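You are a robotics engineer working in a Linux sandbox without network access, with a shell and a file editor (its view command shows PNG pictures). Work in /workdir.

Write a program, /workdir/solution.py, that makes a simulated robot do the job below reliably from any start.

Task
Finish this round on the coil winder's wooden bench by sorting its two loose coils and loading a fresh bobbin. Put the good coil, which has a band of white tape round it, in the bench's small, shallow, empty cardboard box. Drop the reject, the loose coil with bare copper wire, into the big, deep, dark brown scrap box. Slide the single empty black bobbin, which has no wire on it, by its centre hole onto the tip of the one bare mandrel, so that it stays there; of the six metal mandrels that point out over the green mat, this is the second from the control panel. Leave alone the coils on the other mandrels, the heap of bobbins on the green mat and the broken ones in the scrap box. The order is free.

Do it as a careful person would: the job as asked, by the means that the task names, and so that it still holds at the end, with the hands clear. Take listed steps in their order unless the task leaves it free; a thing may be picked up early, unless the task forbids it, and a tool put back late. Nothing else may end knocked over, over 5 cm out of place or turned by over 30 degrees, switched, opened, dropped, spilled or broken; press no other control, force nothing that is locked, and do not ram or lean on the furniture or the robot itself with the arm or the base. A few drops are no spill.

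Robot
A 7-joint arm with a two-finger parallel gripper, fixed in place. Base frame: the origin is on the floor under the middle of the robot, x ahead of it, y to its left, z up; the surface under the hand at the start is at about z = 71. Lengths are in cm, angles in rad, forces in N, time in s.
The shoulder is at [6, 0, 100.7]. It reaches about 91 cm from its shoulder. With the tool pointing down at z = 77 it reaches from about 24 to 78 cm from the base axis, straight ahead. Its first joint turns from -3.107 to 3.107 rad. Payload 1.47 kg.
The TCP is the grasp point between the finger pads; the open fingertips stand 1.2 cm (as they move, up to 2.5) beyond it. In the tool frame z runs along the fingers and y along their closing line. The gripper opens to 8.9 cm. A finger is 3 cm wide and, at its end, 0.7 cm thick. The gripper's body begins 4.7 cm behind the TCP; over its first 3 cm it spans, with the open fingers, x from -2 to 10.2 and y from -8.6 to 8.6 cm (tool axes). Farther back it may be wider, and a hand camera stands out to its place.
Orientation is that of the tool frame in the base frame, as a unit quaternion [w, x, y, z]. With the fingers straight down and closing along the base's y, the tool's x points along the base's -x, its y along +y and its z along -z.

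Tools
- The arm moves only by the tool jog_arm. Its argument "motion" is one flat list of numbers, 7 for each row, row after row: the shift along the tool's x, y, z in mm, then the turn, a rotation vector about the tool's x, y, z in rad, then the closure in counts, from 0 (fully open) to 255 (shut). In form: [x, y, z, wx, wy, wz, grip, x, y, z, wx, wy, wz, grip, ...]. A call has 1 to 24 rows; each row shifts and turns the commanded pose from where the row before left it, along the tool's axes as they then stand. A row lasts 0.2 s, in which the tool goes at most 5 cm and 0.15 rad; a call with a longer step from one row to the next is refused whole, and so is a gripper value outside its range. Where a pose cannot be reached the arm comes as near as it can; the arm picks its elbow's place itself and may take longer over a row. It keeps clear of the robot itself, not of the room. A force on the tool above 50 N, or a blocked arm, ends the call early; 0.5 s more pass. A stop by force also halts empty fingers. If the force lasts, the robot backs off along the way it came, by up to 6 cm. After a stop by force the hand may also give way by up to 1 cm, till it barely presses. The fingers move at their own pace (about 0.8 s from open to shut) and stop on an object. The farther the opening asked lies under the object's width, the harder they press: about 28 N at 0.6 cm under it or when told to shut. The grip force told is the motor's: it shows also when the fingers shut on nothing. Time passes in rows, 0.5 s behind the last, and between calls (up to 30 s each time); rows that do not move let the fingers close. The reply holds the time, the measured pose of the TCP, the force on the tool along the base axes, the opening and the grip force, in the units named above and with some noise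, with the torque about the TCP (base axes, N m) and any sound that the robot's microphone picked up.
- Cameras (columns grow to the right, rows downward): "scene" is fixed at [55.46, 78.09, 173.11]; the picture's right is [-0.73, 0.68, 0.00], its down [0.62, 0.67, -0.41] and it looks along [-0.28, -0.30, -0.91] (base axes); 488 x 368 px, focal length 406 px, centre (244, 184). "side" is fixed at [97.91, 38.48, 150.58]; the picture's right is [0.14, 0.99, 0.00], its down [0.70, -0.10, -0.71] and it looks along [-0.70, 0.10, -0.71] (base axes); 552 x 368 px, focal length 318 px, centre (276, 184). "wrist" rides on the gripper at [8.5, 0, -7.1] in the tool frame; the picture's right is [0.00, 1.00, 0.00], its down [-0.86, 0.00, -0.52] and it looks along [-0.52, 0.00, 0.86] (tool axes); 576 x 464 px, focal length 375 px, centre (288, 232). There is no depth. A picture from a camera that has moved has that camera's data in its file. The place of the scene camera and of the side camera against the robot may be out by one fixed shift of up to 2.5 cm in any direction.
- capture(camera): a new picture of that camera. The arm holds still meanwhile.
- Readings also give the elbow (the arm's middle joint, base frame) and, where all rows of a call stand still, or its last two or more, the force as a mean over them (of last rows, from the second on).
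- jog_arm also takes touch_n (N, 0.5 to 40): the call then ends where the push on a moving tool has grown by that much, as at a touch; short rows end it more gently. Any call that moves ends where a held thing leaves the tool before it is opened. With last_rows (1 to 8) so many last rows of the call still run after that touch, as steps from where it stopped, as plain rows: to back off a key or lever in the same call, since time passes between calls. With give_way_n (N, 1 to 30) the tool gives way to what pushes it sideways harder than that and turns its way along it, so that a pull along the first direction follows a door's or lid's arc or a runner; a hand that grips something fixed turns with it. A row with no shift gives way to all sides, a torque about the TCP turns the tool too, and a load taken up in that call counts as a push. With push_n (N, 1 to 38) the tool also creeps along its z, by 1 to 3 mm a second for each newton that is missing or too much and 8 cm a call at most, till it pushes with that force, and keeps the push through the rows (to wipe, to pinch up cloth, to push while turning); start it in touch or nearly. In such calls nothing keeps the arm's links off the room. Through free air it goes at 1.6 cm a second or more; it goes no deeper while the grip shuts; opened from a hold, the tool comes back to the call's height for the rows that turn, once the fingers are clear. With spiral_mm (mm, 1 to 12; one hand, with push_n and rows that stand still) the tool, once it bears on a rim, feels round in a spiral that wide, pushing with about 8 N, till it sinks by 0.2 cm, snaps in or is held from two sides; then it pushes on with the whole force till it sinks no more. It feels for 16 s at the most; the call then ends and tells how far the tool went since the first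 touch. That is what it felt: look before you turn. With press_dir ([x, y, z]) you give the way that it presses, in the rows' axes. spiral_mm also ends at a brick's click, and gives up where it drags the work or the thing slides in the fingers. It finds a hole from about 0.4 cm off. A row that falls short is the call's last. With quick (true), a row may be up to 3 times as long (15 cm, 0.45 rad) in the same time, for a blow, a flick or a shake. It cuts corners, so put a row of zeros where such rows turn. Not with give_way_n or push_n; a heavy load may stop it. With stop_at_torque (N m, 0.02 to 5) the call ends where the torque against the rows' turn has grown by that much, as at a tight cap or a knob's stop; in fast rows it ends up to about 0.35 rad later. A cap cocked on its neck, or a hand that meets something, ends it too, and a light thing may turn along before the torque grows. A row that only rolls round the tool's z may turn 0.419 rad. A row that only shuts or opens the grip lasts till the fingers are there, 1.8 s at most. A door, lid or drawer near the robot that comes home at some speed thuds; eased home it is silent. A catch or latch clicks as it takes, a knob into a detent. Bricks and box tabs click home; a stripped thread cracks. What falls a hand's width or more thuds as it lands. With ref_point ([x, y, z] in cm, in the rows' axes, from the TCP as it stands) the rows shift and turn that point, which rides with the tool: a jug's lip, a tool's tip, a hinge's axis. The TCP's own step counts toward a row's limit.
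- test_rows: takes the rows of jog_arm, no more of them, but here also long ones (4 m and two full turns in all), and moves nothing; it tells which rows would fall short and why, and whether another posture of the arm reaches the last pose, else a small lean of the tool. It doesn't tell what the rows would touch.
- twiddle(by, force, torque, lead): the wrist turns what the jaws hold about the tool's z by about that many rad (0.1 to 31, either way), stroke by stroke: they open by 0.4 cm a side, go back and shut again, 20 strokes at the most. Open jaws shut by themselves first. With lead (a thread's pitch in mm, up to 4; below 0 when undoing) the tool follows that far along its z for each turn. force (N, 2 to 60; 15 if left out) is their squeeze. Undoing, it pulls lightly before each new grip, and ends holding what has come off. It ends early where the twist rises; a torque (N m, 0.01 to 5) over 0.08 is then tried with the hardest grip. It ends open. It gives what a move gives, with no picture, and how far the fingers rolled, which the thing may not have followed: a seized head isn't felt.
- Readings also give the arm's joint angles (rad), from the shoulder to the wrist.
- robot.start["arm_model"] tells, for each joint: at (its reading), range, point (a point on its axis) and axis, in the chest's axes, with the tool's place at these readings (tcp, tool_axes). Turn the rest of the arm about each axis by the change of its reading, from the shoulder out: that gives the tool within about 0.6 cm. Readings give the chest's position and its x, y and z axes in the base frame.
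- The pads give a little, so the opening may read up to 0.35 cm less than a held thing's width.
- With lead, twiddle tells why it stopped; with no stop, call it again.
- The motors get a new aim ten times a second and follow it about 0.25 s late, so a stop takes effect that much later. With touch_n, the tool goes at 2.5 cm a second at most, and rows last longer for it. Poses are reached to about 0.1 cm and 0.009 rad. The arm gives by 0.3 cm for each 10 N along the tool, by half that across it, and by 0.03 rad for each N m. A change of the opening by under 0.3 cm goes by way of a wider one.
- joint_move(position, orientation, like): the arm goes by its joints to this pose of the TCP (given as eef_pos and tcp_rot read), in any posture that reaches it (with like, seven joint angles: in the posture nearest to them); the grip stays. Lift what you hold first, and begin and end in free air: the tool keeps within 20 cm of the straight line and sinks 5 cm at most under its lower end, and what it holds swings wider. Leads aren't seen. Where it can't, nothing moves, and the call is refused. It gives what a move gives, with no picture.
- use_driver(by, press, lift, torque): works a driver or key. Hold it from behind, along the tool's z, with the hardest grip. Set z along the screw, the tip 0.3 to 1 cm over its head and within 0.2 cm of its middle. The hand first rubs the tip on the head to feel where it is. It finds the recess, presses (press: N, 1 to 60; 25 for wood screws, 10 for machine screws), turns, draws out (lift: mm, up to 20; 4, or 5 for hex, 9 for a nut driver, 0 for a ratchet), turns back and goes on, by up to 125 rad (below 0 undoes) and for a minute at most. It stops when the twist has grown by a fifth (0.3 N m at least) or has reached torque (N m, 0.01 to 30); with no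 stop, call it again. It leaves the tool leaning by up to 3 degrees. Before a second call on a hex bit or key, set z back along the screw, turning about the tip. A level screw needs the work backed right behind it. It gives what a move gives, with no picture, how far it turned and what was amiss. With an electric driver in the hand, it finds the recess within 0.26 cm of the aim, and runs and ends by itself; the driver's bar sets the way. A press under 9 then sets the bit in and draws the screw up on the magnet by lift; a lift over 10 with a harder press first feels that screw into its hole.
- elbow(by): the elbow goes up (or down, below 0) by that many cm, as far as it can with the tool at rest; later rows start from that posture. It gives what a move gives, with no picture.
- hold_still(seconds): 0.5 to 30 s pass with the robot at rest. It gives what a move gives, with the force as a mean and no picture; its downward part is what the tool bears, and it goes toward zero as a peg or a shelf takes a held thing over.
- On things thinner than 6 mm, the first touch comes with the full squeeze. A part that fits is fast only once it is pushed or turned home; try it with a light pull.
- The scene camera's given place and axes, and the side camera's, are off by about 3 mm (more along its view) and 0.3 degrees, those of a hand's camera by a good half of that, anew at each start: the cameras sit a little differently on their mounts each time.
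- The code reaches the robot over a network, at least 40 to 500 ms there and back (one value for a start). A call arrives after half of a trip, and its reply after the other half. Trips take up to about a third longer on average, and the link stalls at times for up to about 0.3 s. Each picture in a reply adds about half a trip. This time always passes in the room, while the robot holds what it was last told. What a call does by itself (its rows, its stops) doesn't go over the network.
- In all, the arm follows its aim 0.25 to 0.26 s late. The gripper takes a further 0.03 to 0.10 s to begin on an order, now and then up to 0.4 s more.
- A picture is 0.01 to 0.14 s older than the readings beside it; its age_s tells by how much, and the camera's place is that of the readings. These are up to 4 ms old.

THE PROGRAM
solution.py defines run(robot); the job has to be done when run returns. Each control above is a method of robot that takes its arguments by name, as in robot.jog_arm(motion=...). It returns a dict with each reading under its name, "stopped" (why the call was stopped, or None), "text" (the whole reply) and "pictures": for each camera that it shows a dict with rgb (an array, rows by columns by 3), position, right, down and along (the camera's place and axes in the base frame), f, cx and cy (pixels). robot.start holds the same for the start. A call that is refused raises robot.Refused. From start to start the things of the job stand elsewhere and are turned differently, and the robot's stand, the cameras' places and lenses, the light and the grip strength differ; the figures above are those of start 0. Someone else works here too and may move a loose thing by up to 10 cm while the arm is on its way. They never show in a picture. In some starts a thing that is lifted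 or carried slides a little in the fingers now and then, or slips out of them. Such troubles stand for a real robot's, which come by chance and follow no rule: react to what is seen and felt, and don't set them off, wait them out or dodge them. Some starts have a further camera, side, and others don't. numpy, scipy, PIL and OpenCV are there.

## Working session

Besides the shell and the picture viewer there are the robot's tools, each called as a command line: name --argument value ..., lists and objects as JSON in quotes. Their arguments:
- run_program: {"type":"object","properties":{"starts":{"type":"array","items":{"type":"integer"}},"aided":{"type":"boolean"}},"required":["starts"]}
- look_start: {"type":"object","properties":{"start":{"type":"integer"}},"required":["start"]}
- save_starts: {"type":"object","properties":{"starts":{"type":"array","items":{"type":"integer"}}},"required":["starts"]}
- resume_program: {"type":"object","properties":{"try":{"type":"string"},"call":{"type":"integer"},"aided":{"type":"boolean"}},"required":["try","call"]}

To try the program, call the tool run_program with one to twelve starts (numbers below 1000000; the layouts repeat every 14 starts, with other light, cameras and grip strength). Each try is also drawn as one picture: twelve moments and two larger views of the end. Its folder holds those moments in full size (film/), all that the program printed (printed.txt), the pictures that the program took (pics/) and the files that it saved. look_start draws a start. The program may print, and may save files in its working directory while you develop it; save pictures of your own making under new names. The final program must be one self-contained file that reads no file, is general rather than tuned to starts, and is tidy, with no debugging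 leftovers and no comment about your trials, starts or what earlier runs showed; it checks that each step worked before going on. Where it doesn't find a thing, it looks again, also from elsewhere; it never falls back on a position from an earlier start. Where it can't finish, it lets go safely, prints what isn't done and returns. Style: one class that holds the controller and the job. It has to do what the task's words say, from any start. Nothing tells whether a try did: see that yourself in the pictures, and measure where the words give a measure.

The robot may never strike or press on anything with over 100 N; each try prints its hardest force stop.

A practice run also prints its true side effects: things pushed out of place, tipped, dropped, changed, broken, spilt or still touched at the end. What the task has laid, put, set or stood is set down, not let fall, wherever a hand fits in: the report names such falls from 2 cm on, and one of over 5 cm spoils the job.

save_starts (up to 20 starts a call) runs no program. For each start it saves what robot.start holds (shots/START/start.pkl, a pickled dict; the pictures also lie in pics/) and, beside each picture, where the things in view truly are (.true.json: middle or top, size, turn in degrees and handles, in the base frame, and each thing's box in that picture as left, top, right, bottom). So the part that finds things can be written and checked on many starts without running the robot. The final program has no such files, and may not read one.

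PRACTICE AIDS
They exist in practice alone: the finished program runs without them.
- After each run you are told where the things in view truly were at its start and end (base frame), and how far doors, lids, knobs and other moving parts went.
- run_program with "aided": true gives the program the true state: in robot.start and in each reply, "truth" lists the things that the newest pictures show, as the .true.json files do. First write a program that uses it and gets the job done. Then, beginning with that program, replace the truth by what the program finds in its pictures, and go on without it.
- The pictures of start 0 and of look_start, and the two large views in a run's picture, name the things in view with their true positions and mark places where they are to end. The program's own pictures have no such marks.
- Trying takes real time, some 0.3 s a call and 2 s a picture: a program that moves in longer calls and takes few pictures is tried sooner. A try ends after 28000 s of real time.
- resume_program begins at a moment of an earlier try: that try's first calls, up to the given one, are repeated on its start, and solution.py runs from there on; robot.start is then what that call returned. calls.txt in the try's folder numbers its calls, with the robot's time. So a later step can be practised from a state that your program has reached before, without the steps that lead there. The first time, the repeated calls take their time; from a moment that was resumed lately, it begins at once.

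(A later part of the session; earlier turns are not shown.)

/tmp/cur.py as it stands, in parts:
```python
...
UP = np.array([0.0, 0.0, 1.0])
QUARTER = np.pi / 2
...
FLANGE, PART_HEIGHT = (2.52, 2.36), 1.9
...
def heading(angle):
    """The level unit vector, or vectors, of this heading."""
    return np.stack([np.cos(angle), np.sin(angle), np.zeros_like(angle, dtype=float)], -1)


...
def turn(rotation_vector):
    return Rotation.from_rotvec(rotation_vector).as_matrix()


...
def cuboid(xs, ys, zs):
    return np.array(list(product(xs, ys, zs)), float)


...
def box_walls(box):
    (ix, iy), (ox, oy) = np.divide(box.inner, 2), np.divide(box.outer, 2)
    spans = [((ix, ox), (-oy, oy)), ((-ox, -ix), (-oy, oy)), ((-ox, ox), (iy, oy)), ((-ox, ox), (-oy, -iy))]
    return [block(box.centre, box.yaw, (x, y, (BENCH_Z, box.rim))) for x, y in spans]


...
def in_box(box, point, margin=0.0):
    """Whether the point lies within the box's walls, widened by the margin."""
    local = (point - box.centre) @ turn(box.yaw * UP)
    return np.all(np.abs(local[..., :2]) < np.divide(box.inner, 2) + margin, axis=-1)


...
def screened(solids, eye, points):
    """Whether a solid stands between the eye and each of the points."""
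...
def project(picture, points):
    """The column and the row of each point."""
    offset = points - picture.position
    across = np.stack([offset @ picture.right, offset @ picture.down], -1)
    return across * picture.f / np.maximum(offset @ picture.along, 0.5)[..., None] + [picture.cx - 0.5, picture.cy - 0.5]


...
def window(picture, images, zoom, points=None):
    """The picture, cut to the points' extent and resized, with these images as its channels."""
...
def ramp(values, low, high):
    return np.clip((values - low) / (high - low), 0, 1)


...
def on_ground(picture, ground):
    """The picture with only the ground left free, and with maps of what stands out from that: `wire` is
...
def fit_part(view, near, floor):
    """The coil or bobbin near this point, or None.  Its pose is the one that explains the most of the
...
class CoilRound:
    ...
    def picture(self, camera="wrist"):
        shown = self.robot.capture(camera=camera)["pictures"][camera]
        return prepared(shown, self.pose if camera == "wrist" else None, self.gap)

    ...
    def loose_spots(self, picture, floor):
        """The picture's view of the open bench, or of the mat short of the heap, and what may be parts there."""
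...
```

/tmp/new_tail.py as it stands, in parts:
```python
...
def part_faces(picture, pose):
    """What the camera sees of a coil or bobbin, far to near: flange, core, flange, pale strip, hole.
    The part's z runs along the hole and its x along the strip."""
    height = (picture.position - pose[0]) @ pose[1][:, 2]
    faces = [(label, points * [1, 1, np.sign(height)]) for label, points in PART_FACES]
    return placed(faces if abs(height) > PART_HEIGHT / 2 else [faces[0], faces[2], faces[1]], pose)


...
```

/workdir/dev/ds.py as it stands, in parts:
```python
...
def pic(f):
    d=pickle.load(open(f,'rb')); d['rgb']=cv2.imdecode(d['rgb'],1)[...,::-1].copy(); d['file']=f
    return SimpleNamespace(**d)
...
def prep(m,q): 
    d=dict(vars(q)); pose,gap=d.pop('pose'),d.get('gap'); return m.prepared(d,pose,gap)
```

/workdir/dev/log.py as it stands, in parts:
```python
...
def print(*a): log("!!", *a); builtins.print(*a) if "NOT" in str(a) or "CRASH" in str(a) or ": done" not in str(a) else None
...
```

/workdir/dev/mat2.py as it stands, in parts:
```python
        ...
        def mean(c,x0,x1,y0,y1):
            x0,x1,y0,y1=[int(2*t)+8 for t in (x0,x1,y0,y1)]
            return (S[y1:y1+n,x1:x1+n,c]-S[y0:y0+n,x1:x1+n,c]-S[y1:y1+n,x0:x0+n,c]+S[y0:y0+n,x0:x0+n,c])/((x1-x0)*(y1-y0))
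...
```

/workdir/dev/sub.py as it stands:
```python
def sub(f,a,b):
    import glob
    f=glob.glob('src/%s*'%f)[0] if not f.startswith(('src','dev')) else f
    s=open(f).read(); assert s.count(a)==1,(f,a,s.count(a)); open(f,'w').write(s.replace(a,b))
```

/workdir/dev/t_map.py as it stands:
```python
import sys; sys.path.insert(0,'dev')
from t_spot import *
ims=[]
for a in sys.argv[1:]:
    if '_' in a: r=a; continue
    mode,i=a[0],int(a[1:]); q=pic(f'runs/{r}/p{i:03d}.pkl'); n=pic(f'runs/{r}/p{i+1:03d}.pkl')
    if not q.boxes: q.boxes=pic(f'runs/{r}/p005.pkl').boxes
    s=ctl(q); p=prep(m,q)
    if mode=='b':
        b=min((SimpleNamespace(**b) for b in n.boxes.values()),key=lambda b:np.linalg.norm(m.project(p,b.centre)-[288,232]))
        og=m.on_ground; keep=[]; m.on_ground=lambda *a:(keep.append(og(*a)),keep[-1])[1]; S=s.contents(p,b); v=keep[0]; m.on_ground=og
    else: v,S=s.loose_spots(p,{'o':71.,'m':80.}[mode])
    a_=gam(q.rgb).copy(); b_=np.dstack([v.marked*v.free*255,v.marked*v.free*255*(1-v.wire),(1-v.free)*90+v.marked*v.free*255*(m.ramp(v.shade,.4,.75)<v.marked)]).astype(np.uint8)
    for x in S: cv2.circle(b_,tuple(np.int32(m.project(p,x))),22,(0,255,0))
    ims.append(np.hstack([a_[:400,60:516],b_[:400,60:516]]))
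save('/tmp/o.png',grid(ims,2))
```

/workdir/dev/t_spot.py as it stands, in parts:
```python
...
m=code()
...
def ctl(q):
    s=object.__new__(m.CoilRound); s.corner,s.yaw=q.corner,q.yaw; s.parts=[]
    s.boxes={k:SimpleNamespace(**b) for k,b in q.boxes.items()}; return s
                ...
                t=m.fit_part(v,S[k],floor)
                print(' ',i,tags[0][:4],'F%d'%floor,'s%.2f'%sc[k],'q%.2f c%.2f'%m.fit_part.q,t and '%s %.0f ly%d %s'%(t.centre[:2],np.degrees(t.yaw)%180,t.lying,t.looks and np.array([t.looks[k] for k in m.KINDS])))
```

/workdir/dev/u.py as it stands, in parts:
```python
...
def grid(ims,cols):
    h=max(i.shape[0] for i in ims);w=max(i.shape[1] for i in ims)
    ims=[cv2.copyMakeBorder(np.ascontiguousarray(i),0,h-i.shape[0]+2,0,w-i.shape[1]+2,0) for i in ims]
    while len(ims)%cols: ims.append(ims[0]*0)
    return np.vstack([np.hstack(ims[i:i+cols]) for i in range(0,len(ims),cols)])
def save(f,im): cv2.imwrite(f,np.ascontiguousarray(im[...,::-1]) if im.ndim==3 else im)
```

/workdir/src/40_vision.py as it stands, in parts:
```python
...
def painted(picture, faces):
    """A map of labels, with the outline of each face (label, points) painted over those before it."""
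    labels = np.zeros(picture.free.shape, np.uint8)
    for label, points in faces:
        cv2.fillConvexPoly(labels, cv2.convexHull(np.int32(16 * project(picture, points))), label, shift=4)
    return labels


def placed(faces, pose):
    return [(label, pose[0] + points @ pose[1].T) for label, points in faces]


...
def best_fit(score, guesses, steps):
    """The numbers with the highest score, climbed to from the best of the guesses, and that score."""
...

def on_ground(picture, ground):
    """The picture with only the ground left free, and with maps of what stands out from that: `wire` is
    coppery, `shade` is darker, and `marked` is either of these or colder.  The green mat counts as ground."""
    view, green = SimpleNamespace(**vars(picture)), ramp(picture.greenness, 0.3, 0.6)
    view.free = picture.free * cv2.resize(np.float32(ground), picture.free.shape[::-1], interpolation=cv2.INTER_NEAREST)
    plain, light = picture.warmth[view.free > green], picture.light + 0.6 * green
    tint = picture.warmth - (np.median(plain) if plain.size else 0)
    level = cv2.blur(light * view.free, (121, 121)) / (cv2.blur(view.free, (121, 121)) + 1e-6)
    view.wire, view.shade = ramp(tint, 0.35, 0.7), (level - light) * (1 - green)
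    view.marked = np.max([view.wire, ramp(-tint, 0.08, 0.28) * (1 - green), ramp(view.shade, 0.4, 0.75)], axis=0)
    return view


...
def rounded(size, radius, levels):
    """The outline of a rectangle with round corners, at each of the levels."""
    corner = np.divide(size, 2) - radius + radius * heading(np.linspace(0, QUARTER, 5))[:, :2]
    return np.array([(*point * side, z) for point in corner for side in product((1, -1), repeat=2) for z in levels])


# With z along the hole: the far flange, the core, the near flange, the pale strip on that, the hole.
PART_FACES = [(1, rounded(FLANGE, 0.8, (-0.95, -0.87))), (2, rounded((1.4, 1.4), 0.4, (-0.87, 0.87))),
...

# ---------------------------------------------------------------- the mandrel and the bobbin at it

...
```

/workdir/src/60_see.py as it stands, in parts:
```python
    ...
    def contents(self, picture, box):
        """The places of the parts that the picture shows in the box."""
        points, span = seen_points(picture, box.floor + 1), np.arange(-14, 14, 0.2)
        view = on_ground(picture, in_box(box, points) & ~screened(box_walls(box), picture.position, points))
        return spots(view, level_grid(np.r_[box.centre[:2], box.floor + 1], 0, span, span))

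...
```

View /tmp/o.png

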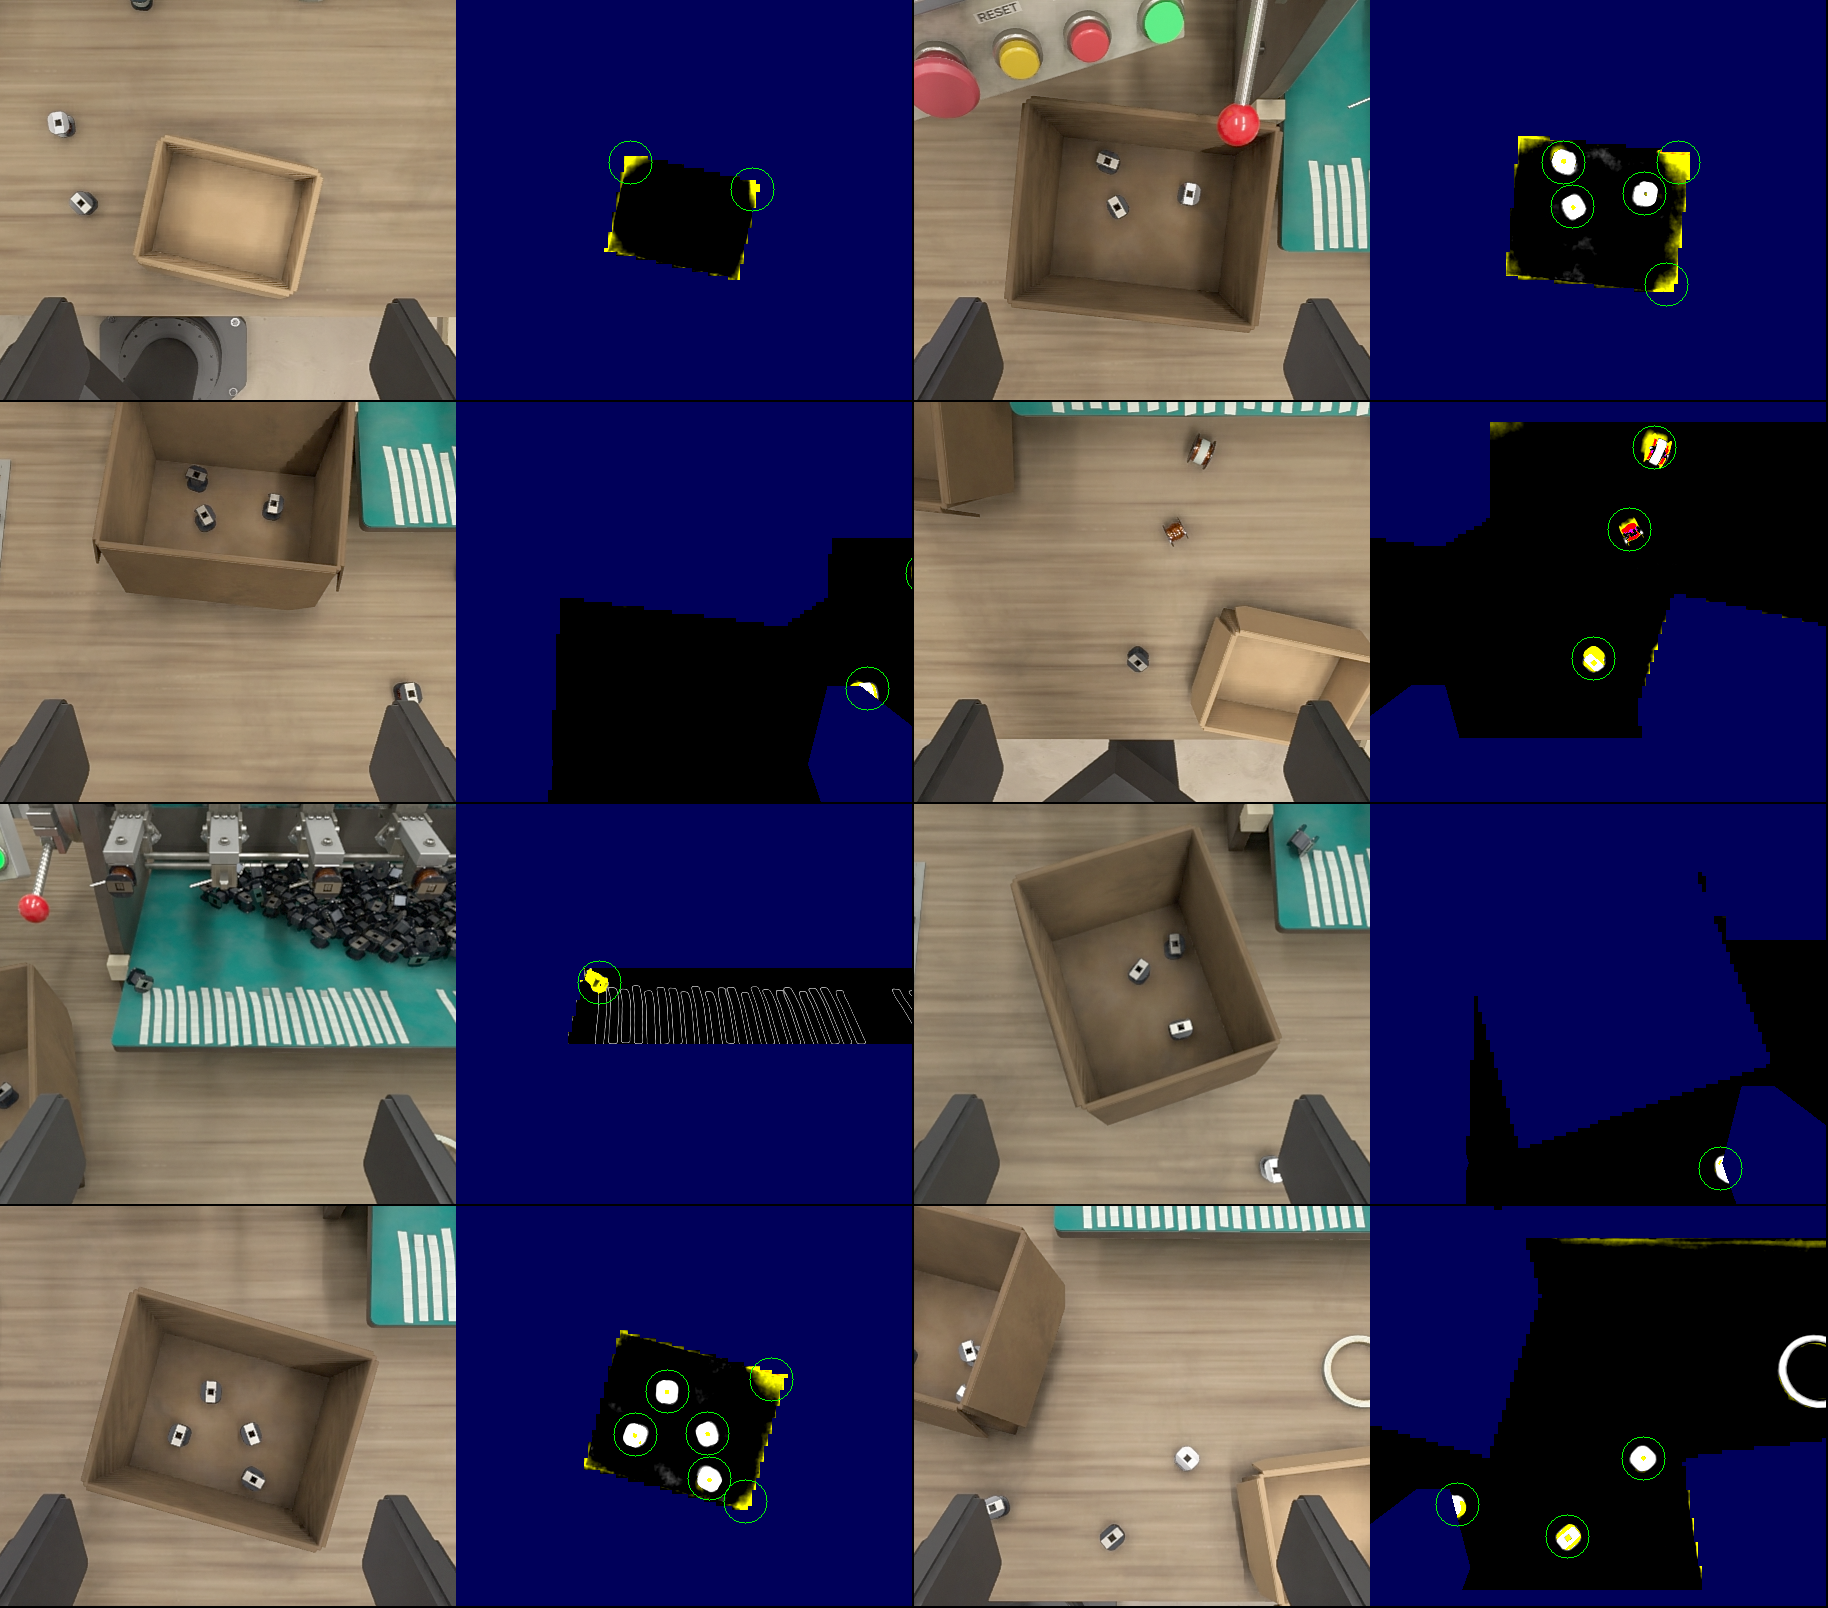

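```bash
cd /workdir; python3 - <<'E'
import sys; sys.path.insert(0,'dev')
from sub import sub
sub('40','''def on_ground(picture, ground):''','''def on_ground(picture, ground, even=True):''')
sub('40','''    view.wire, view.shade = ramp(tint, 0.35, 0.7), (level - light) * (1 - green)
    view.marked = np.max([view.wire, ramp(-tint, 0.08, 0.28) * (1 - green), ramp(view.shade, 0.4, 0.75)], axis=0)
''','''    view.wire, view.shade = ramp(tint, 0.25, 0.55), (level - light) * (1 - green)
    view.marked = np.max([view.wire, ramp(-tint, 0.08, 0.28) * (1 - green), even * ramp(view.shade, 0.4, 0.75)], axis=0)
''')
sub('40','''    """The picture with only the ground left free, and with maps of what stands out from that: `wire` is
    coppery, `shade` is darker, and `marked` is either of these or colder.  The green mat counts as ground."""''','''    """The picture with only the ground left free, and with maps of what stands out from it.  `wire` is
    coppery and `shade` darker; `marked` is coppery, colder or, on evenly lit ground, much darker."""''')
sub('60','''        view = on_ground(picture, in_box(box, points) & ~screened(box_walls(box), picture.position, points))
''','''        view = on_ground(picture, in_box(box, points) & ~screened(box_walls(box), picture.position, points), even=False)
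''')
sub('dev/t_map.py','lambda *a:(keep.append(og(*a))','lambda *a,**k:(keep.append(og(*a,**k))')
E
python3 dev/t_spot.py b '018*' '019*' '020*' | grep -v '^runs' | sed 's/(-\?[0-9]* -\?[0-9]* //g; s/)//g' | awk '{$1=""; print}' | sort | uniq | tr '\n' ';'; echo; python3 dev/t_spot.py f '020*' '021_start41*' '019_start40[357]' | cut -c1-150 | awk 'NR<170'
```

```text
 packing box; packing box 0.79; packing box 0.80; packing box 0.81; packing box 0.82; packing box 0.84; packing box 0.85; packing box 0.87; scrap box 0.86 0.86 0.85; scrap box 0.87 0.86 0.86; scrap box 0.87 0.87 0.85; scrap box 0.87 0.87 0.85 0.84; scrap box 0.87 0.87 0.86 0.84; scrap box 0.88 0.86 0.85 0.84; scrap box 0.88 0.87 0.85; scrap box 0.89 0.85 0.85; scrap box 0.89 0.86 0.85; scrap box 0.89 0.88 0.87; scrap box 0.89 0.88 0.87 0.86; scrap box 0.89 0.88 0.88 0.86; scrap box 0.90 0.84 0.84; scrap box 0.90 0.86 0.85 0.84; scrap box 0.90 0.89 0.87 0.86; scrap box 0.90 0.89 0.88; scrap box 0.90 0.89 0.88 0.87; scrap box 0.91 0.90 0.88; scrap box 0.91 0.90 0.89; scrap box 0.92 0.92 0.88; scrap box 0.93 0.92 0.90; scrap box 0.93 0.92 0.90 0.88;
runs/020_start402
  4 look F71 s0.82 q0.85 c0.95 [52.84 43.73] 130 ly0 [0.94 0.06 0.  ]
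  5 look F71 s0.84 q0.93 c0.96 [30.75 31.16] 87 ly0 [0. 0. 1.]
  6 look F71 s0.81 q0.87 c0.95 [35.51 39.54] 54 ly0 [0.   0.92 0.08]
  8 pick F71 s0.91 q0.90 c0.98 [52.8  43.45] 129 ly0 None
  13 look F71 s0.83 q0.94 c0.96 [30.76 31.17] 88 ly0 [0. 0. 1.]
  14 look F71 s0.80 q0.88 c0.95 [35.53 39.55] 52 ly0 [0.   0.94 0.06]
  15 look F71 s0.68 q0.54 c0.73 [52.02 43.81] 108 ly1 [0.92 0.08 0.  ]
  16 look F71 s0.67 q0.27 c0.47 None
  21 look F71 s0.83 q0.92 c0.96 [30.92 31.18] 90 ly0 [0. 0. 1.]
  22 look F71 s0.82 q0.53 c0.78 [52.06 43.67] 165 ly1 [0.99 0.01 0.  ]
  23 look F71 s0.85 q0.91 c0.97 [35.81 39.67] 54 ly0 [0.   0.96 0.04]
  28 look F71 s0.84 q0.88 c0.96 [30.72 31.34] 89 ly0 [0. 0. 1.]
  29 look F71 s0.87 q0.88 c0.96 [35.56 39.71] 55 ly0 [0.   0.92 0.08]
  30 look F71 s0.73 q0.69 c0.84 [51.86 43.68] 114 ly1 [1. 0. 0.]
  31 look F71 s0.72 q0.68 c0.84 [51.89 43.7 ] 115 ly1 [1. 0. 0.]
  34 pick F71 s0.94 q0.92 c0.98 [35.51 39.64] 53 ly0 [0.   0.92 0.08]
  39 look F71 s0.82 q0.56 c0.76 [52.3  43.58] 5 ly1 [0.93 0.07 0.  ]
  40 look F71 s0.76 q0.82 c0.91 [45.18 39.62] 164 ly1 [0.32 0.64 0.04]
  41 look F71 s0.85 q0.92 c0.96 [30.98 31.26] 87 ly0 [0. 0. 1.]
  46 look F71 s0.86 q0.92 c0.95 [30.74 31.27] 88 ly0 [0. 0. 1.]
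  47 look F71 s0.66 q0.54 c0.74 [52.02 43.83] 106 ly1 [0.94 0.06 0.  ]
  48 look F71 s0.60 q0.71 c0.80 [44.72 39.73] 163 ly1 [0.15 0.84 0.01]
  53 look F71 s0.86 q0.91 c0.95 [30.94 31.39] 89 ly0 [0. 0. 1.]
  54 look F71 s0.73 q0.69 c0.84 [51.83 43.75] 115 ly1 [1. 0. 0.]
  55 look F71 s0.63 q0.79 c0.85 [44.77 39.62] 164 ly1 [0.15 0.82 0.03]
  57 pick F71 s0.91 q0.94 c0.97 [30.85 31.23] 90 ly0 [0. 0. 1.]
  61 look F71 s0.86 q0.93 c0.96 [28.25 41.14] 48 ly0 [0. 0. 1.]
  62 look F71 s0.67 q0.53 c0.73 [52.04 43.84] 108 ly1 [0.92 0.08 0.  ]
  63 look F71 s0.62 q0.71 c0.79 [44.7  39.76] 162 ly1 [0.14 0.85 0.01]
  64 look F71 s0.46 q0.31 c0.37 None
  65 look F71 s0.65 q0.27 c0.46 None
  66 pick F71 s0.94 q0.94 c0.99 [28.26 41.19] 45 ly0 [0. 0. 1.]
runs/020_start403
  4 look F71 s0.82 q0.88 c0.95 [ 48.43 -42.01] 82 ly0 [0.93 0.07 0.  ]
  5 look F71 s0.84 q0.95 c0.98 [ 27.65 -36.1 ] 106 ly0 [0. 0. 1.]
  6 look F71 s0.82 q0.92 c0.97 [ 43.91 -23.93] 92 ly0 [0.   0.91 0.09]
  8 pick F71 s0.89 q0.93 c0.97 [ 48.52 -42.02] 82 ly0 [1. 0. 0.]
  13 look F71 s0.81 q0.89 c0.95 [ 48.47 -37.54] 98 ly0 [0.91 0.09 0.  ]
  14 look F71 s0.84 q0.95 c0.98 [ 27.64 -36.11] 105 ly0 [0. 0. 1.]
  15 look F71 s0.83 q0.92 c0.97 [ 43.89 -23.89] 92 ly0 [0.   0.93 0.07]
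  17 pick F71 s0.92 q0.90 c0.98 [ 48.48 -37.69] 99 ly0 [1. 0. 0.]
  21 pick F71 s0.94 q0.92 c0.99 [ 43.95 -23.99] 93 ly0 [0.   0.89 0.11]
  26 look F71 s0.83 q0.92 c0.97 [ 43.77 -23.76] 93 ly0 [0.   0.91 0.09]
  27 look F71 s0.83 q0.94 c0.98 [ 27.64 -36.09] 106 ly0 [0. 0. 1.]
  29 pick F71 s0.94 q0.93 c0.99 [ 43.83 -23.85] 93 ly0 [0.   0.85 0.15]
  32 pick F71 s0.94 q0.92 c0.99 [ 27.64 -36.27] 106 ly0 [0. 0. 1.]
  36 look F71 s0.85 q0.94 c0.98 [ 44.14 -35.5 ] 96 ly0 [0. 0. 1.]
  37 pick F71 s0.94 q0.91 c0.99 [ 44.25 -35.53] 98 ly0 [0. 0. 1.]
runs/020_start404
  4 look F71 s0.82 q0.89 c0.93 [42.77 45.28] 135 ly0 [0.9  0.01 0.09]
  5 look F71 s0.86 q0.88 c0.97 [16.49 40.03] 132 ly0 [0.   0.94 0.06]
  6 look F71 s0.85 q0.93 c0.96 [37.19 34.03] 57 ly0 [0. 0. 1.]
  8 pick F71 s0.92 q0.92 c0.98 [42.67 45.32] 135 ly0 [1. 0. 0.]
  13 look F71 s0.84 q0.94 c0.95 [37.19 33.84] 57 ly0 [0. 0. 1.]
  14 look F71 s0.85 q0.91 c0.96 [34.3  53.78] 162 ly0 [1. 0. 0.]
  15 look F71 s0.84 q0.91 c0.96 [16.45 39.82] 134 ly0 [0.01 0.95 0.05]
  17 pick F71 s0.92 q0.94 c0.97 [34.32 54.05] 163 ly0 [1. 0. 0.]
  21 pick F71 s0.89 q0.93 c0.97 [16.44 39.85] 134 ly0 [0.01 0.94 0.05]
  26 look F71 s0.82 q0.69 c0.73 [15.98 35.18] 10 ly0 [0.59 0.   0.41]
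  27 look F71 s0.85 q0.93 c0.97 [37.2  34.06] 58 ly0 [0. 0. 1.]
  32 look F71 s0.85 q0.94 c0.96 [37.17 33.81] 56 ly0 [0. 0. 1.]
  37 look F71 s0.86 q0.94 c0.97 [37.01 33.87] 56 ly0 [0.11 0.   0.89]
  38 look F71 s0.78 q0.76 c0.88 [16.39 35.19] 88 ly1 [0.22 0.78 0.  ]
  40 pick F71 s0.94 q0.94 c0.99 [37.08 33.84] 58 ly0 [0.14 0.   0.86]
  44 look F71 s0.82 q0.70 c0.63 [17.16 35.03] 6 ly0 [1. 0. 0.]
  53 look F71 s0.81 q0.70 c0.71 [15.99 35.18] 10 ly0 [0.52 0.02 0.46]
runs/021_start410
  4 look F71 s0.82 q0.86 c0.91 [37.03 49.58] 104 ly0 [0.94 0.05 0.02]
  5 look F71 s0.84 q0.86 c0.96 [20.77 44.6 ] 103 ly0 [0.   0.92 0.08]
  6 look F71 s0.85 q0.88 c0.96 [31.78 35.98] 50 ly0 [0. 0. 1.]
  7 pick F71 s0.93 q0.93 c0.97 [31.75 36.1 ] 49 ly0 [0. 0. 1.]
  12 look F71 s0.82 q0.86 c0.91 [37.02 49.56] 105 ly0 [0.94 0.04 0.02]
  13 look F71 s0.84 q0.87 c0.96 [20.77 44.61] 100 ly0 [0.   0.93 0.07]
  18 look F71 s0.84 q0.87 c0.92 [37.12 49.86] 105 ly0 [0.99 0.01 0.  ]
  19 look F71 s0.85 q0.91 c0.93 [20.91 45.02] 99 ly0 [0.01 0.95 0.04]
  24 look F71 s0.85 q0.87 c0.93 [37.11 49.86] 104 ly0 [1. 0. 0.]
  25 look F71 s0.87 q0.90 c0.94 [20.92 45.04] 100 ly0 [0.02 0.93 0.05]
  30 look F71 s0.85 q0.87 c0.93 [37.14 49.86] 105 ly0 [0.99 0.01 0.  ]
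  31 look F71 s0.86 q0.90 c0.93 [20.93 45.03] 99 ly0 [0.02 0.93 0.05]
  36 look F71 s0.84 q0.87 c0.93 [37.14 49.83] 104 ly0 [0.98 0.02 0.  ]
  37 look F71 s0.87 q0.91 c0.94 [20.93 45.03] 99 ly0 [0.01 0.94 0.05]
  42 look F71 s0.85 q0.87 c0.92 [37.14 49.85] 104 ly0 [0.99 0.01 0.  ]
  43 look F71 s0.87 q0.90 c0.93 [20.95 45.03] 97 ly0 [0.03 0.93 0.05]
  48 look F71 s0.84 q0.87 c0.93 [37.16 49.86] 105 ly0 [0.98 0.02 0.  ]
  49 look F71 s0.87 q0.90 c0.94 [20.94 45.04] 99 ly0 [0.01 0.94 0.05]
runs/021_start411
  4 look F71 s0.82 q0.89 c0.95 [42.08 64.96] 6 ly0 [0.96 0.04 0.  ]
  5 look F71 s0.86 q0.91 c0.95 [19.01 52.96] 128 ly0 [0.   0.94 0.06]
  6 look F71 s0.85 q0.92 c0.95 [36.72 48.45] 73 ly0 [0. 0. 1.]
  7 pick F71 s0.93 q0.94 c0.96 [36.6  48.47] 72 ly0 [0. 0. 1.]
  13 look F71 s0.85 q0.90 c0.94 [18.57 53.14] 128 ly0 [0.   0.93 0.07]
  14 look F71 s0.81 q0.86 c0.91 [41.97 65.27] 5 ly0 [0.85 0.15 0.  ]
  19 look F71 s0.81 q0.86 c0.91 [41.96 65.31] 7 ly0 [0.85 0.15 0.  ]
  20 look F71 s0.83 q0.92 c0.95 [18.8  53.17] 129 ly0 [0.   0.93 0.07]
  25 look F71 s0.81 q0.85 c0.91 [42.02 65.22] 5 ly0 [0.82 0.18 0.  ]
  26 look F71 s0.84 q0.91 c0.96 [18.79 53.22] 129 ly0 [0.   0.92 0.08]
  31 look F71 s0.81 q0.86 c0.91 [41.96 65.31] 6 ly0 [0.85 0.15 0.  ]
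  32 look F71 s0.83 q0.92 c0.95 [18.8  53.17] 129 ly0 [0.   0.95 0.05]
  37 look F71 s0.81 q0.85 c0.90 [41.98 65.31] 5 ly0 [0.83 0.17 0.  ]
  38 look F71 s0.84 q0.91 c0.96 [18.78 53.22] 128 ly0 [0.   0.92 0.08]
  43 look F71 s0.81 q0.85 c0.91 [42.02 65.25] 5 ly0 [0.81 0.19 0.  ]
  44 look F71 s0.83 q0.91 c0.95 [18.79 53.22] 129 ly0 [0.   0.94 0.06]
  49 look F71 s0.80 q0.86 c0.91 [41.97 65.29] 5 ly0 [0.86 0.14 0.  ]
  50 look F71 s0.84 q0.91 c0.95 [18.8  53.17] 128 ly0 [0.   0.91 0.09]
runs/019_start403
  4 look F71 s0.82 q0.88 c0.95 [ 48.43 -42.01] 83 ly0 [0.94 0.06 0.  ]
  5 look F71 s0.84 q0.94 c0.98 [ 27.64 -36.1 ] 105 ly0 [0. 0. 1.]
  6 look F71 s0.83 q0.93 c0.97 [ 43.89 -23.89] 93 ly0 [0.   0.94 0.06]
  8 pick F71 s0.90 q0.93 c0.97 [ 48.53 -42.08] 83 ly0 [1. 0. 0.]
  12 pick F71 s0.94 q0.92 c0.99 [ 43.96 -24.  ] 93 ly0 [0.   0.82 0.18]
  15 pick F71 s0.94 q0.92 c0.99 [ 27.63 -36.25] 107 ly0 [0. 0. 1.]
runs/019_start405
  4 look F71 s0.81 q0.82 c0.88 [34.76 41.53] 137 ly0 [0.84 0.16 0.  ]
  5 look F71 s0.84 q0.92 c0.93 [26.17 32.53] 42 ly0 [0. 0. 1.]
  6 look F71 s0.84 q0.90 c0.94 [12.79 35.67] 23 ly0 [0.   0.91 0.09]
  8 pick F71 s0.92 q0.91 c0.96 [34.52 41.36] 135 ly0 [1. 0. 0.]
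  12 pick F71 s0.93 q0.92 c0.96 [12.66 35.47] 23 ly0 [0.  0.9 0.1]
  15 pick F71 s0.90 q0.94 c0.94 [26.19 32.45] 41 ly0 [0.02 0.   0.98]
runs/019_start407
  4 look F71 s0.79 q0.86 c0.93 [41.25 48.78] 150 ly0 [0.91 0.04 0.05]
  5 look F71 s0.83 q0.93 c0.97 [30.22 43.06] 138 ly0 [0.   0.99 0.01]
  6 look F71 s0.82 q0.92 c0.98 [34.72 27.47] 174 ly0 [0. 0. 1.]
  8 pick F71 s0.93 q0.93 c0.98 [40.95 49.02] 149 ly0 [1. 0. 0.]
  12 pick F71 s0.93 q0.94 c0.97 [30.08 43.34] 142 ly0 [0.01 0.94 0.05]
  15 pick F71 s0.83 q0.93 c0.98 [34.69 27.67] 172 ly0 [0. 0. 1.]
```

```bash
cd /workdir; cat > dev/t_ov.py <<'E'
import sys; sys.path.insert(0,'dev')
from t_spot import *
ims=[]
for a in sys.argv[1:]:
    if '_' in a: r=a; continue
    floor=80. if a[0]=='m' else 71.; i=int(a.lstrip('m')); q=pic(f'runs/{r}/p{i:03d}.pkl')
    s=ctl(q); p=prep(m,q); v,S=s.loose_spots(p,floor)
    if not S: print(a,'no spot'); continue
    x=min(S,key=lambda x:np.linalg.norm(m.project(p,x)-[288,300]))
    keep=[]; pl=m.part_labels; m.part_labels=lambda *a:(keep.append(a),pl(*a))[1]
    t0=time.time(); t=m.fit_part(v,x,floor); m.part_labels=pl
    z=70*np.linalg.norm(x-p.position)/p.f*0.55
    w=m.window(v,[gam(q.rgb),v.marked,v.wire],z,x+m.cuboid(*[(-1.7,1.7)]*3))
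    L=pl(w,*keep[-1][1:]); e=cv2.morphologyEx(L,cv2.MORPH_GRADIENT,np.ones((2,2)))>0
    im=w.channels[0].copy(); im[e]=(0,255,0)
    mk=np.dstack([w.channels[1],w.channels[1]*(1-w.channels[2]),w.channels[1]*(1-w.channels[2])]); mk=(mk*255).astype(np.uint8)
    im=np.hstack([im,mk]); cv2.putText(im,'%s q%.2f c%.2f %s %.1fs'%(a,*m.fit_part.q,t and 'ly%d %.0f'%(t.lying,np.degrees(t.yaw)%180),time.time()-t0),(2,12),0,0.45,(255,255,0)); ims.append(im)
    if t: print(a,t.centre,t.looks and np.array([t.looks[k] for k in m.KINDS]))
save('/tmp/o.png',grid(ims,4))
E
python3 dev/t_ov.py 020_start402 15 16 22 30 39 40 48 55 4 6 020_start404 26 38 44 53 021_start410 m14 021_start411 m15 021_start409 m14 >/dev/null
```

```text
(no output)
```

View /tmp/o.png

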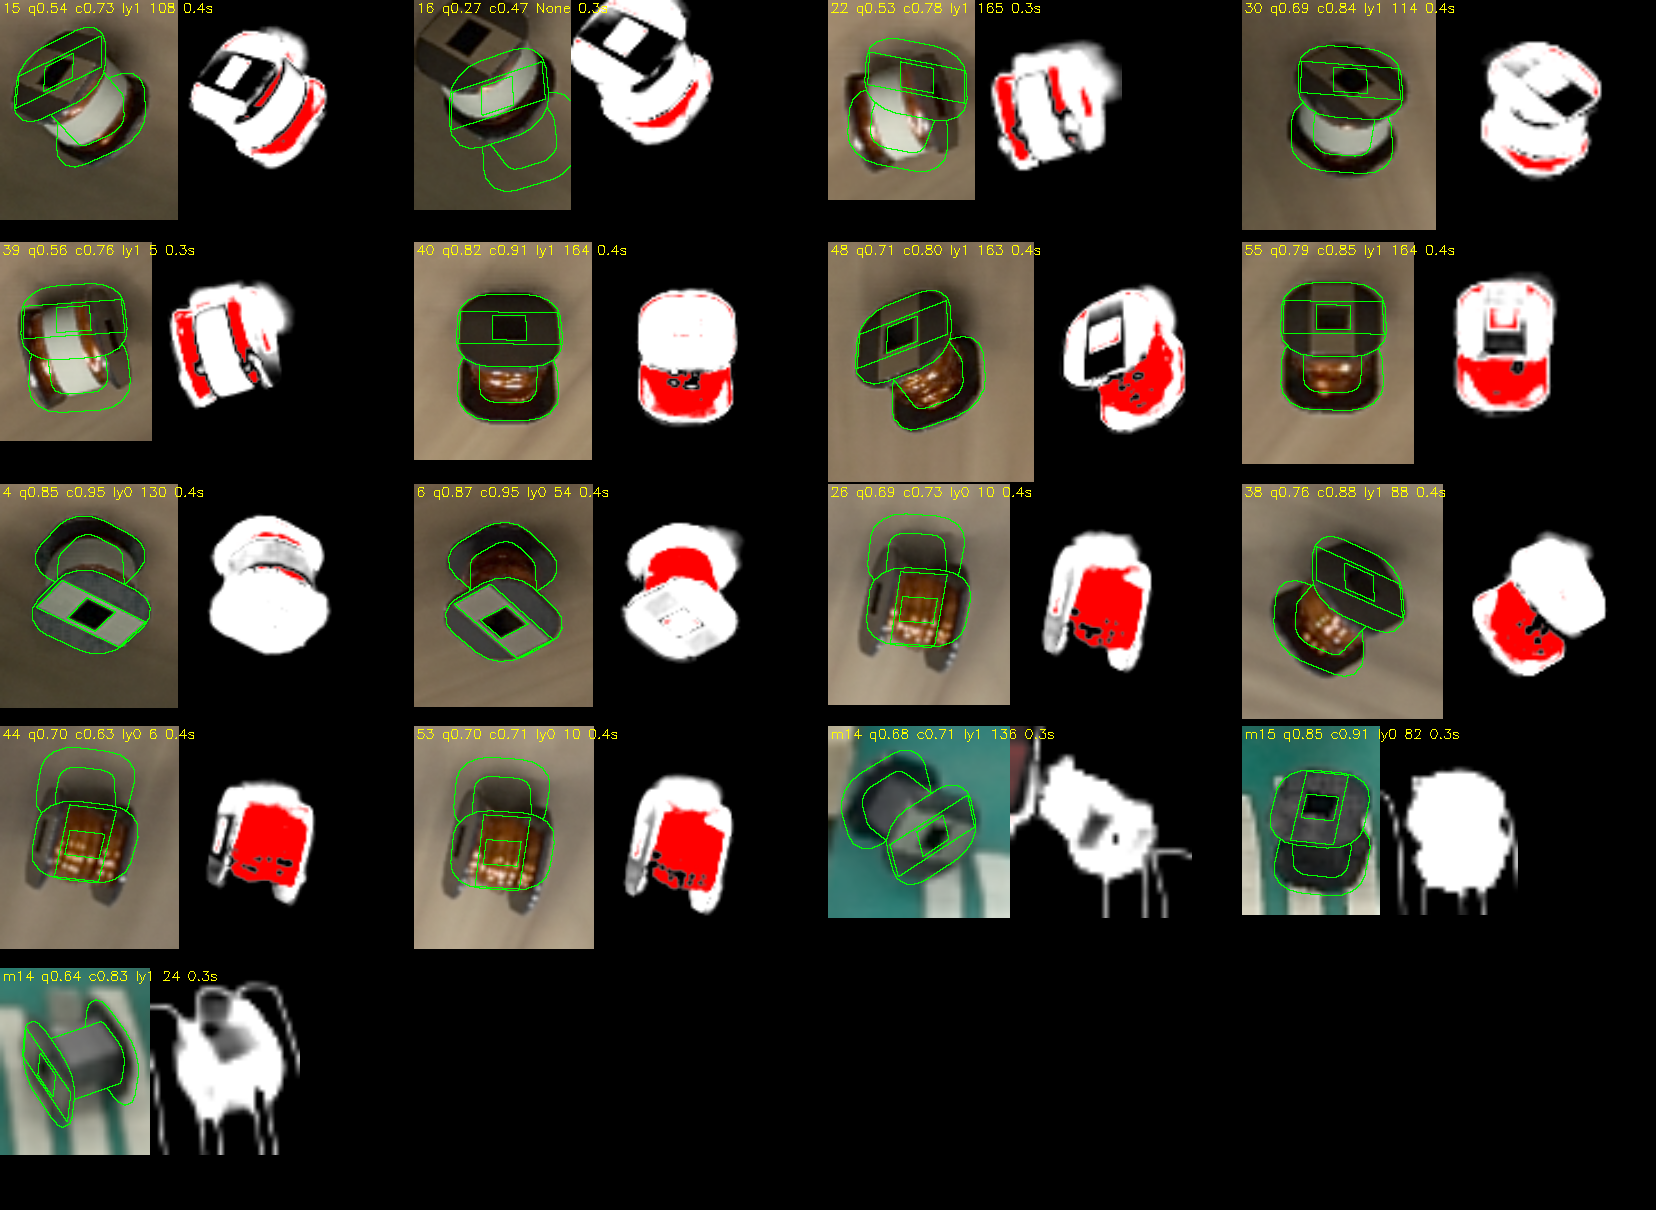

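```bash
cd /workdir; python3 - <<'E'
import sys; sys.path.insert(0,'dev')
from sub import sub
s=open('src/40_vision.py').read()
a=s.index('# With z along the hole'); b=s.index('# ---------------------------------------------------------------- the mandrel and')
s=s[:a]+'''def part_faces(wound):
    """With z along the hole: the far flange, the core, the near flange, the pale strip on that, the hole."""
    core = ((2.05, 2.05), 0.85) if wound else ((1.4, 1.4), 0.4)
    return [(1, rounded(FLANGE, 0.8, (-0.95, -0.87))), (2, rounded(*core, (-0.87, 0.87))),
            (3, rounded(FLANGE, 0.8, (0.87, 0.95))), (4, cuboid((-1.2, 1.2), (-0.53, 0.53), [0.95])),
            (5, cuboid((-0.4, 0.4), (-0.4, 0.4), [0.95]))]


def part_labels(view, faces, pose):
    """The faces of a coil or bobbin in this pose, as the view would show them."""
    height = (view.position - pose[0]) @ pose[1][:, 2]
    faces = [(label, points * [1, 1, np.sign(height)]) for label, points in faces]
    return painted(view, placed(faces if abs(height) > PART_HEIGHT / 2 else [faces[0], faces[2], faces[1]], pose))


def part_pose(floor, x, y, yaw, roll=None):
    """The pose of a part that stands on an end or, given a roll, lies with its hole along the yaw."""
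    if roll is None:
        return np.array([x, y, floor + PART_HEIGHT / 2]), turn(yaw * UP)
    axes = np.column_stack([heading(yaw + QUARTER), UP, heading(yaw)]) @ turn(roll * UP)
    return np.array([x, y, floor + FLANGE[0] / 2]), axes


def fit_part(view, near, floor):
    """The coil or bobbin near this point, or None.  Its pose is the one that explains the most of the
    picture when each face has a colour of its own; `looks` tells how like each kind its core is."""
    zoom = np.clip(25 * np.linalg.norm(near - view.position) / view.f, 1, 3)
    view = window(view, [view.marked, view.wire, 0.5 * view.shade], zoom, near + cuboid(*[(-2.1, 2.1)] * 2, (-1.5, 1.5)))
    free = view.free > 0.5
    values = np.array([channel[free] - channel[free].mean() for channel in view.channels], float)

    def fit(wound, lying):
        def explained(trial):
            labels = part_labels(view, faces, part_pose(floor, *trial))[free]
            return sum(np.sum(np.bincount(labels, row) ** 2 / (np.bincount(labels) + 1e-3)) for row in values)

        faces, best = part_faces(wound), near
        turns = list(product(np.arange(12) * np.pi / 12, *[np.arange(4) * np.pi / 4] * lying))
        for shifts in ([(0, 0), (0.7, 0), (-0.7, 0), (0, 0.7), (0, -0.7)], [(0, 0)]):
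            guesses = [(*best[:2] + shift, *angles) for shift in shifts for angles in turns]
            best, score = best_fit(explained, guesses, (0.3, 0.3, 0.2, 0.3)[:3 + lying])
        return score / np.sum(values ** 2), best, wound, lying

    fits = [fit(*build) for build in product((False, True), repeat=2)]
    quality, numbers, wound, lying = max(fits, key=lambda option: option[0])
    centre, axes = part_pose(floor, *numbers)
    labels, (marked, wire, shade) = part_labels(view, part_faces(wound), (centre, axes)), view.channels
    fit_part.q = quality, marked[(labels > 0) & free].mean(); fit_part.all = np.array([f[0] for f in fits])
    if quality < 0.45 or marked[(labels > 0) & free].mean() < 0.5:
        return None
    core, looks = cv2.erode(np.uint8(labels == 2), np.ones((3, 3))) * free > 0, None
    if core.any():
        bare = wire[core].mean()
        pale = ramp(np.median(shade[(labels == 0) & free]) - np.percentile(shade[core], 40), -0.85, -0.35)
        looks = {REJECT: bare, GOOD: (1 - bare) * pale, BOBBIN: (1 - bare) * (1 - pale)}
    return SimpleNamespace(centre=centre, axis=axes[:, 2], yaw=numbers[2], lying=lying, floor=floor, looks=looks, quality=quality)


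'''+s[b:]
open('src/40_vision.py','w').write(s)
sub('dev/t_spot.py',"'q%.2f c%.2f'%m.fit_part.q,","'q%.2f c%.2f'%m.fit_part.q,m.fit_part.all,")
sub('dev/t_ov.py',"print(a,t.centre,","print(a,m.fit_part.all,t.centre,")
E
python3 dev/t_ov.py 020_start402 15 16 22 30 39 40 48 55 4 6 5 020_start404 26 38 44 53 37 021_start410 m14 021_start411 m15 021_start409 m14
```

```text
15 [0.5  0.66 0.54 0.64] [52.   43.75 72.26] [0.87 0.13 0.  ]
16 [0.43 0.75 0.44 0.73] [51.92 43.81 72.26] [1. 0. 0.]
22 [0.55 0.59 0.57 0.6 ] [51.98 43.68 72.26] [0.84 0.16 0.  ]
30 [0.69 0.8  0.69 0.79] [51.9  43.62 72.26] [1. 0. 0.]
39 [0.55 0.59 0.56 0.56] [52.19 43.56 72.26] [0.93 0.07 0.  ]
40 [0.82 0.88 0.82 0.87] [45.09 39.65 72.26] [0.31 0.68 0.01]
48 [0.62 0.78 0.63 0.77] [44.79 39.69 72.26] [0.11 0.88 0.01]
55 [0.78 0.85 0.78 0.85] [44.84 39.6  72.26] [0.07 0.84 0.09]
4 [0.86 0.73 0.85 0.73] [52.83 43.73 71.95] [0.94 0.06 0.  ]
6 [0.88 0.8  0.83 0.79] [35.51 39.54 71.95] [0.   0.93 0.07]
5 [0.93 0.84 0.92 0.84] [30.75 31.16 71.95] [0. 0. 1.]
26 [0.71 0.72 0.71 0.71] [16.36 35.46 72.26] [0.21 0.79 0.  ]
38 [0.6  0.84 0.62 0.83] [16.41 35.12 72.26] [0.17 0.83 0.  ]
44 [0.72 0.71 0.71 0.7 ] [17.14 35.03 71.95] [1. 0. 0.]
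53 [0.72 0.73 0.71 0.71] [16.38 35.42 72.26] [0.25 0.75 0.  ]
37 [0.94 0.87 0.94 0.87] [37.   33.88 71.95] [0.11 0.   0.89]
m14 [0.62 0.73 0.63 0.68] [22.   79.21 81.26] [0.39 0.   0.61]
m15 [0.85 0.83 0.88 0.84] [35.9  76.01 80.95] [0. 0. 1.]
m14 [0.65 0.65 0.67 0.71] [43.2  75.33 81.26] [0.89 0.   0.11]
```

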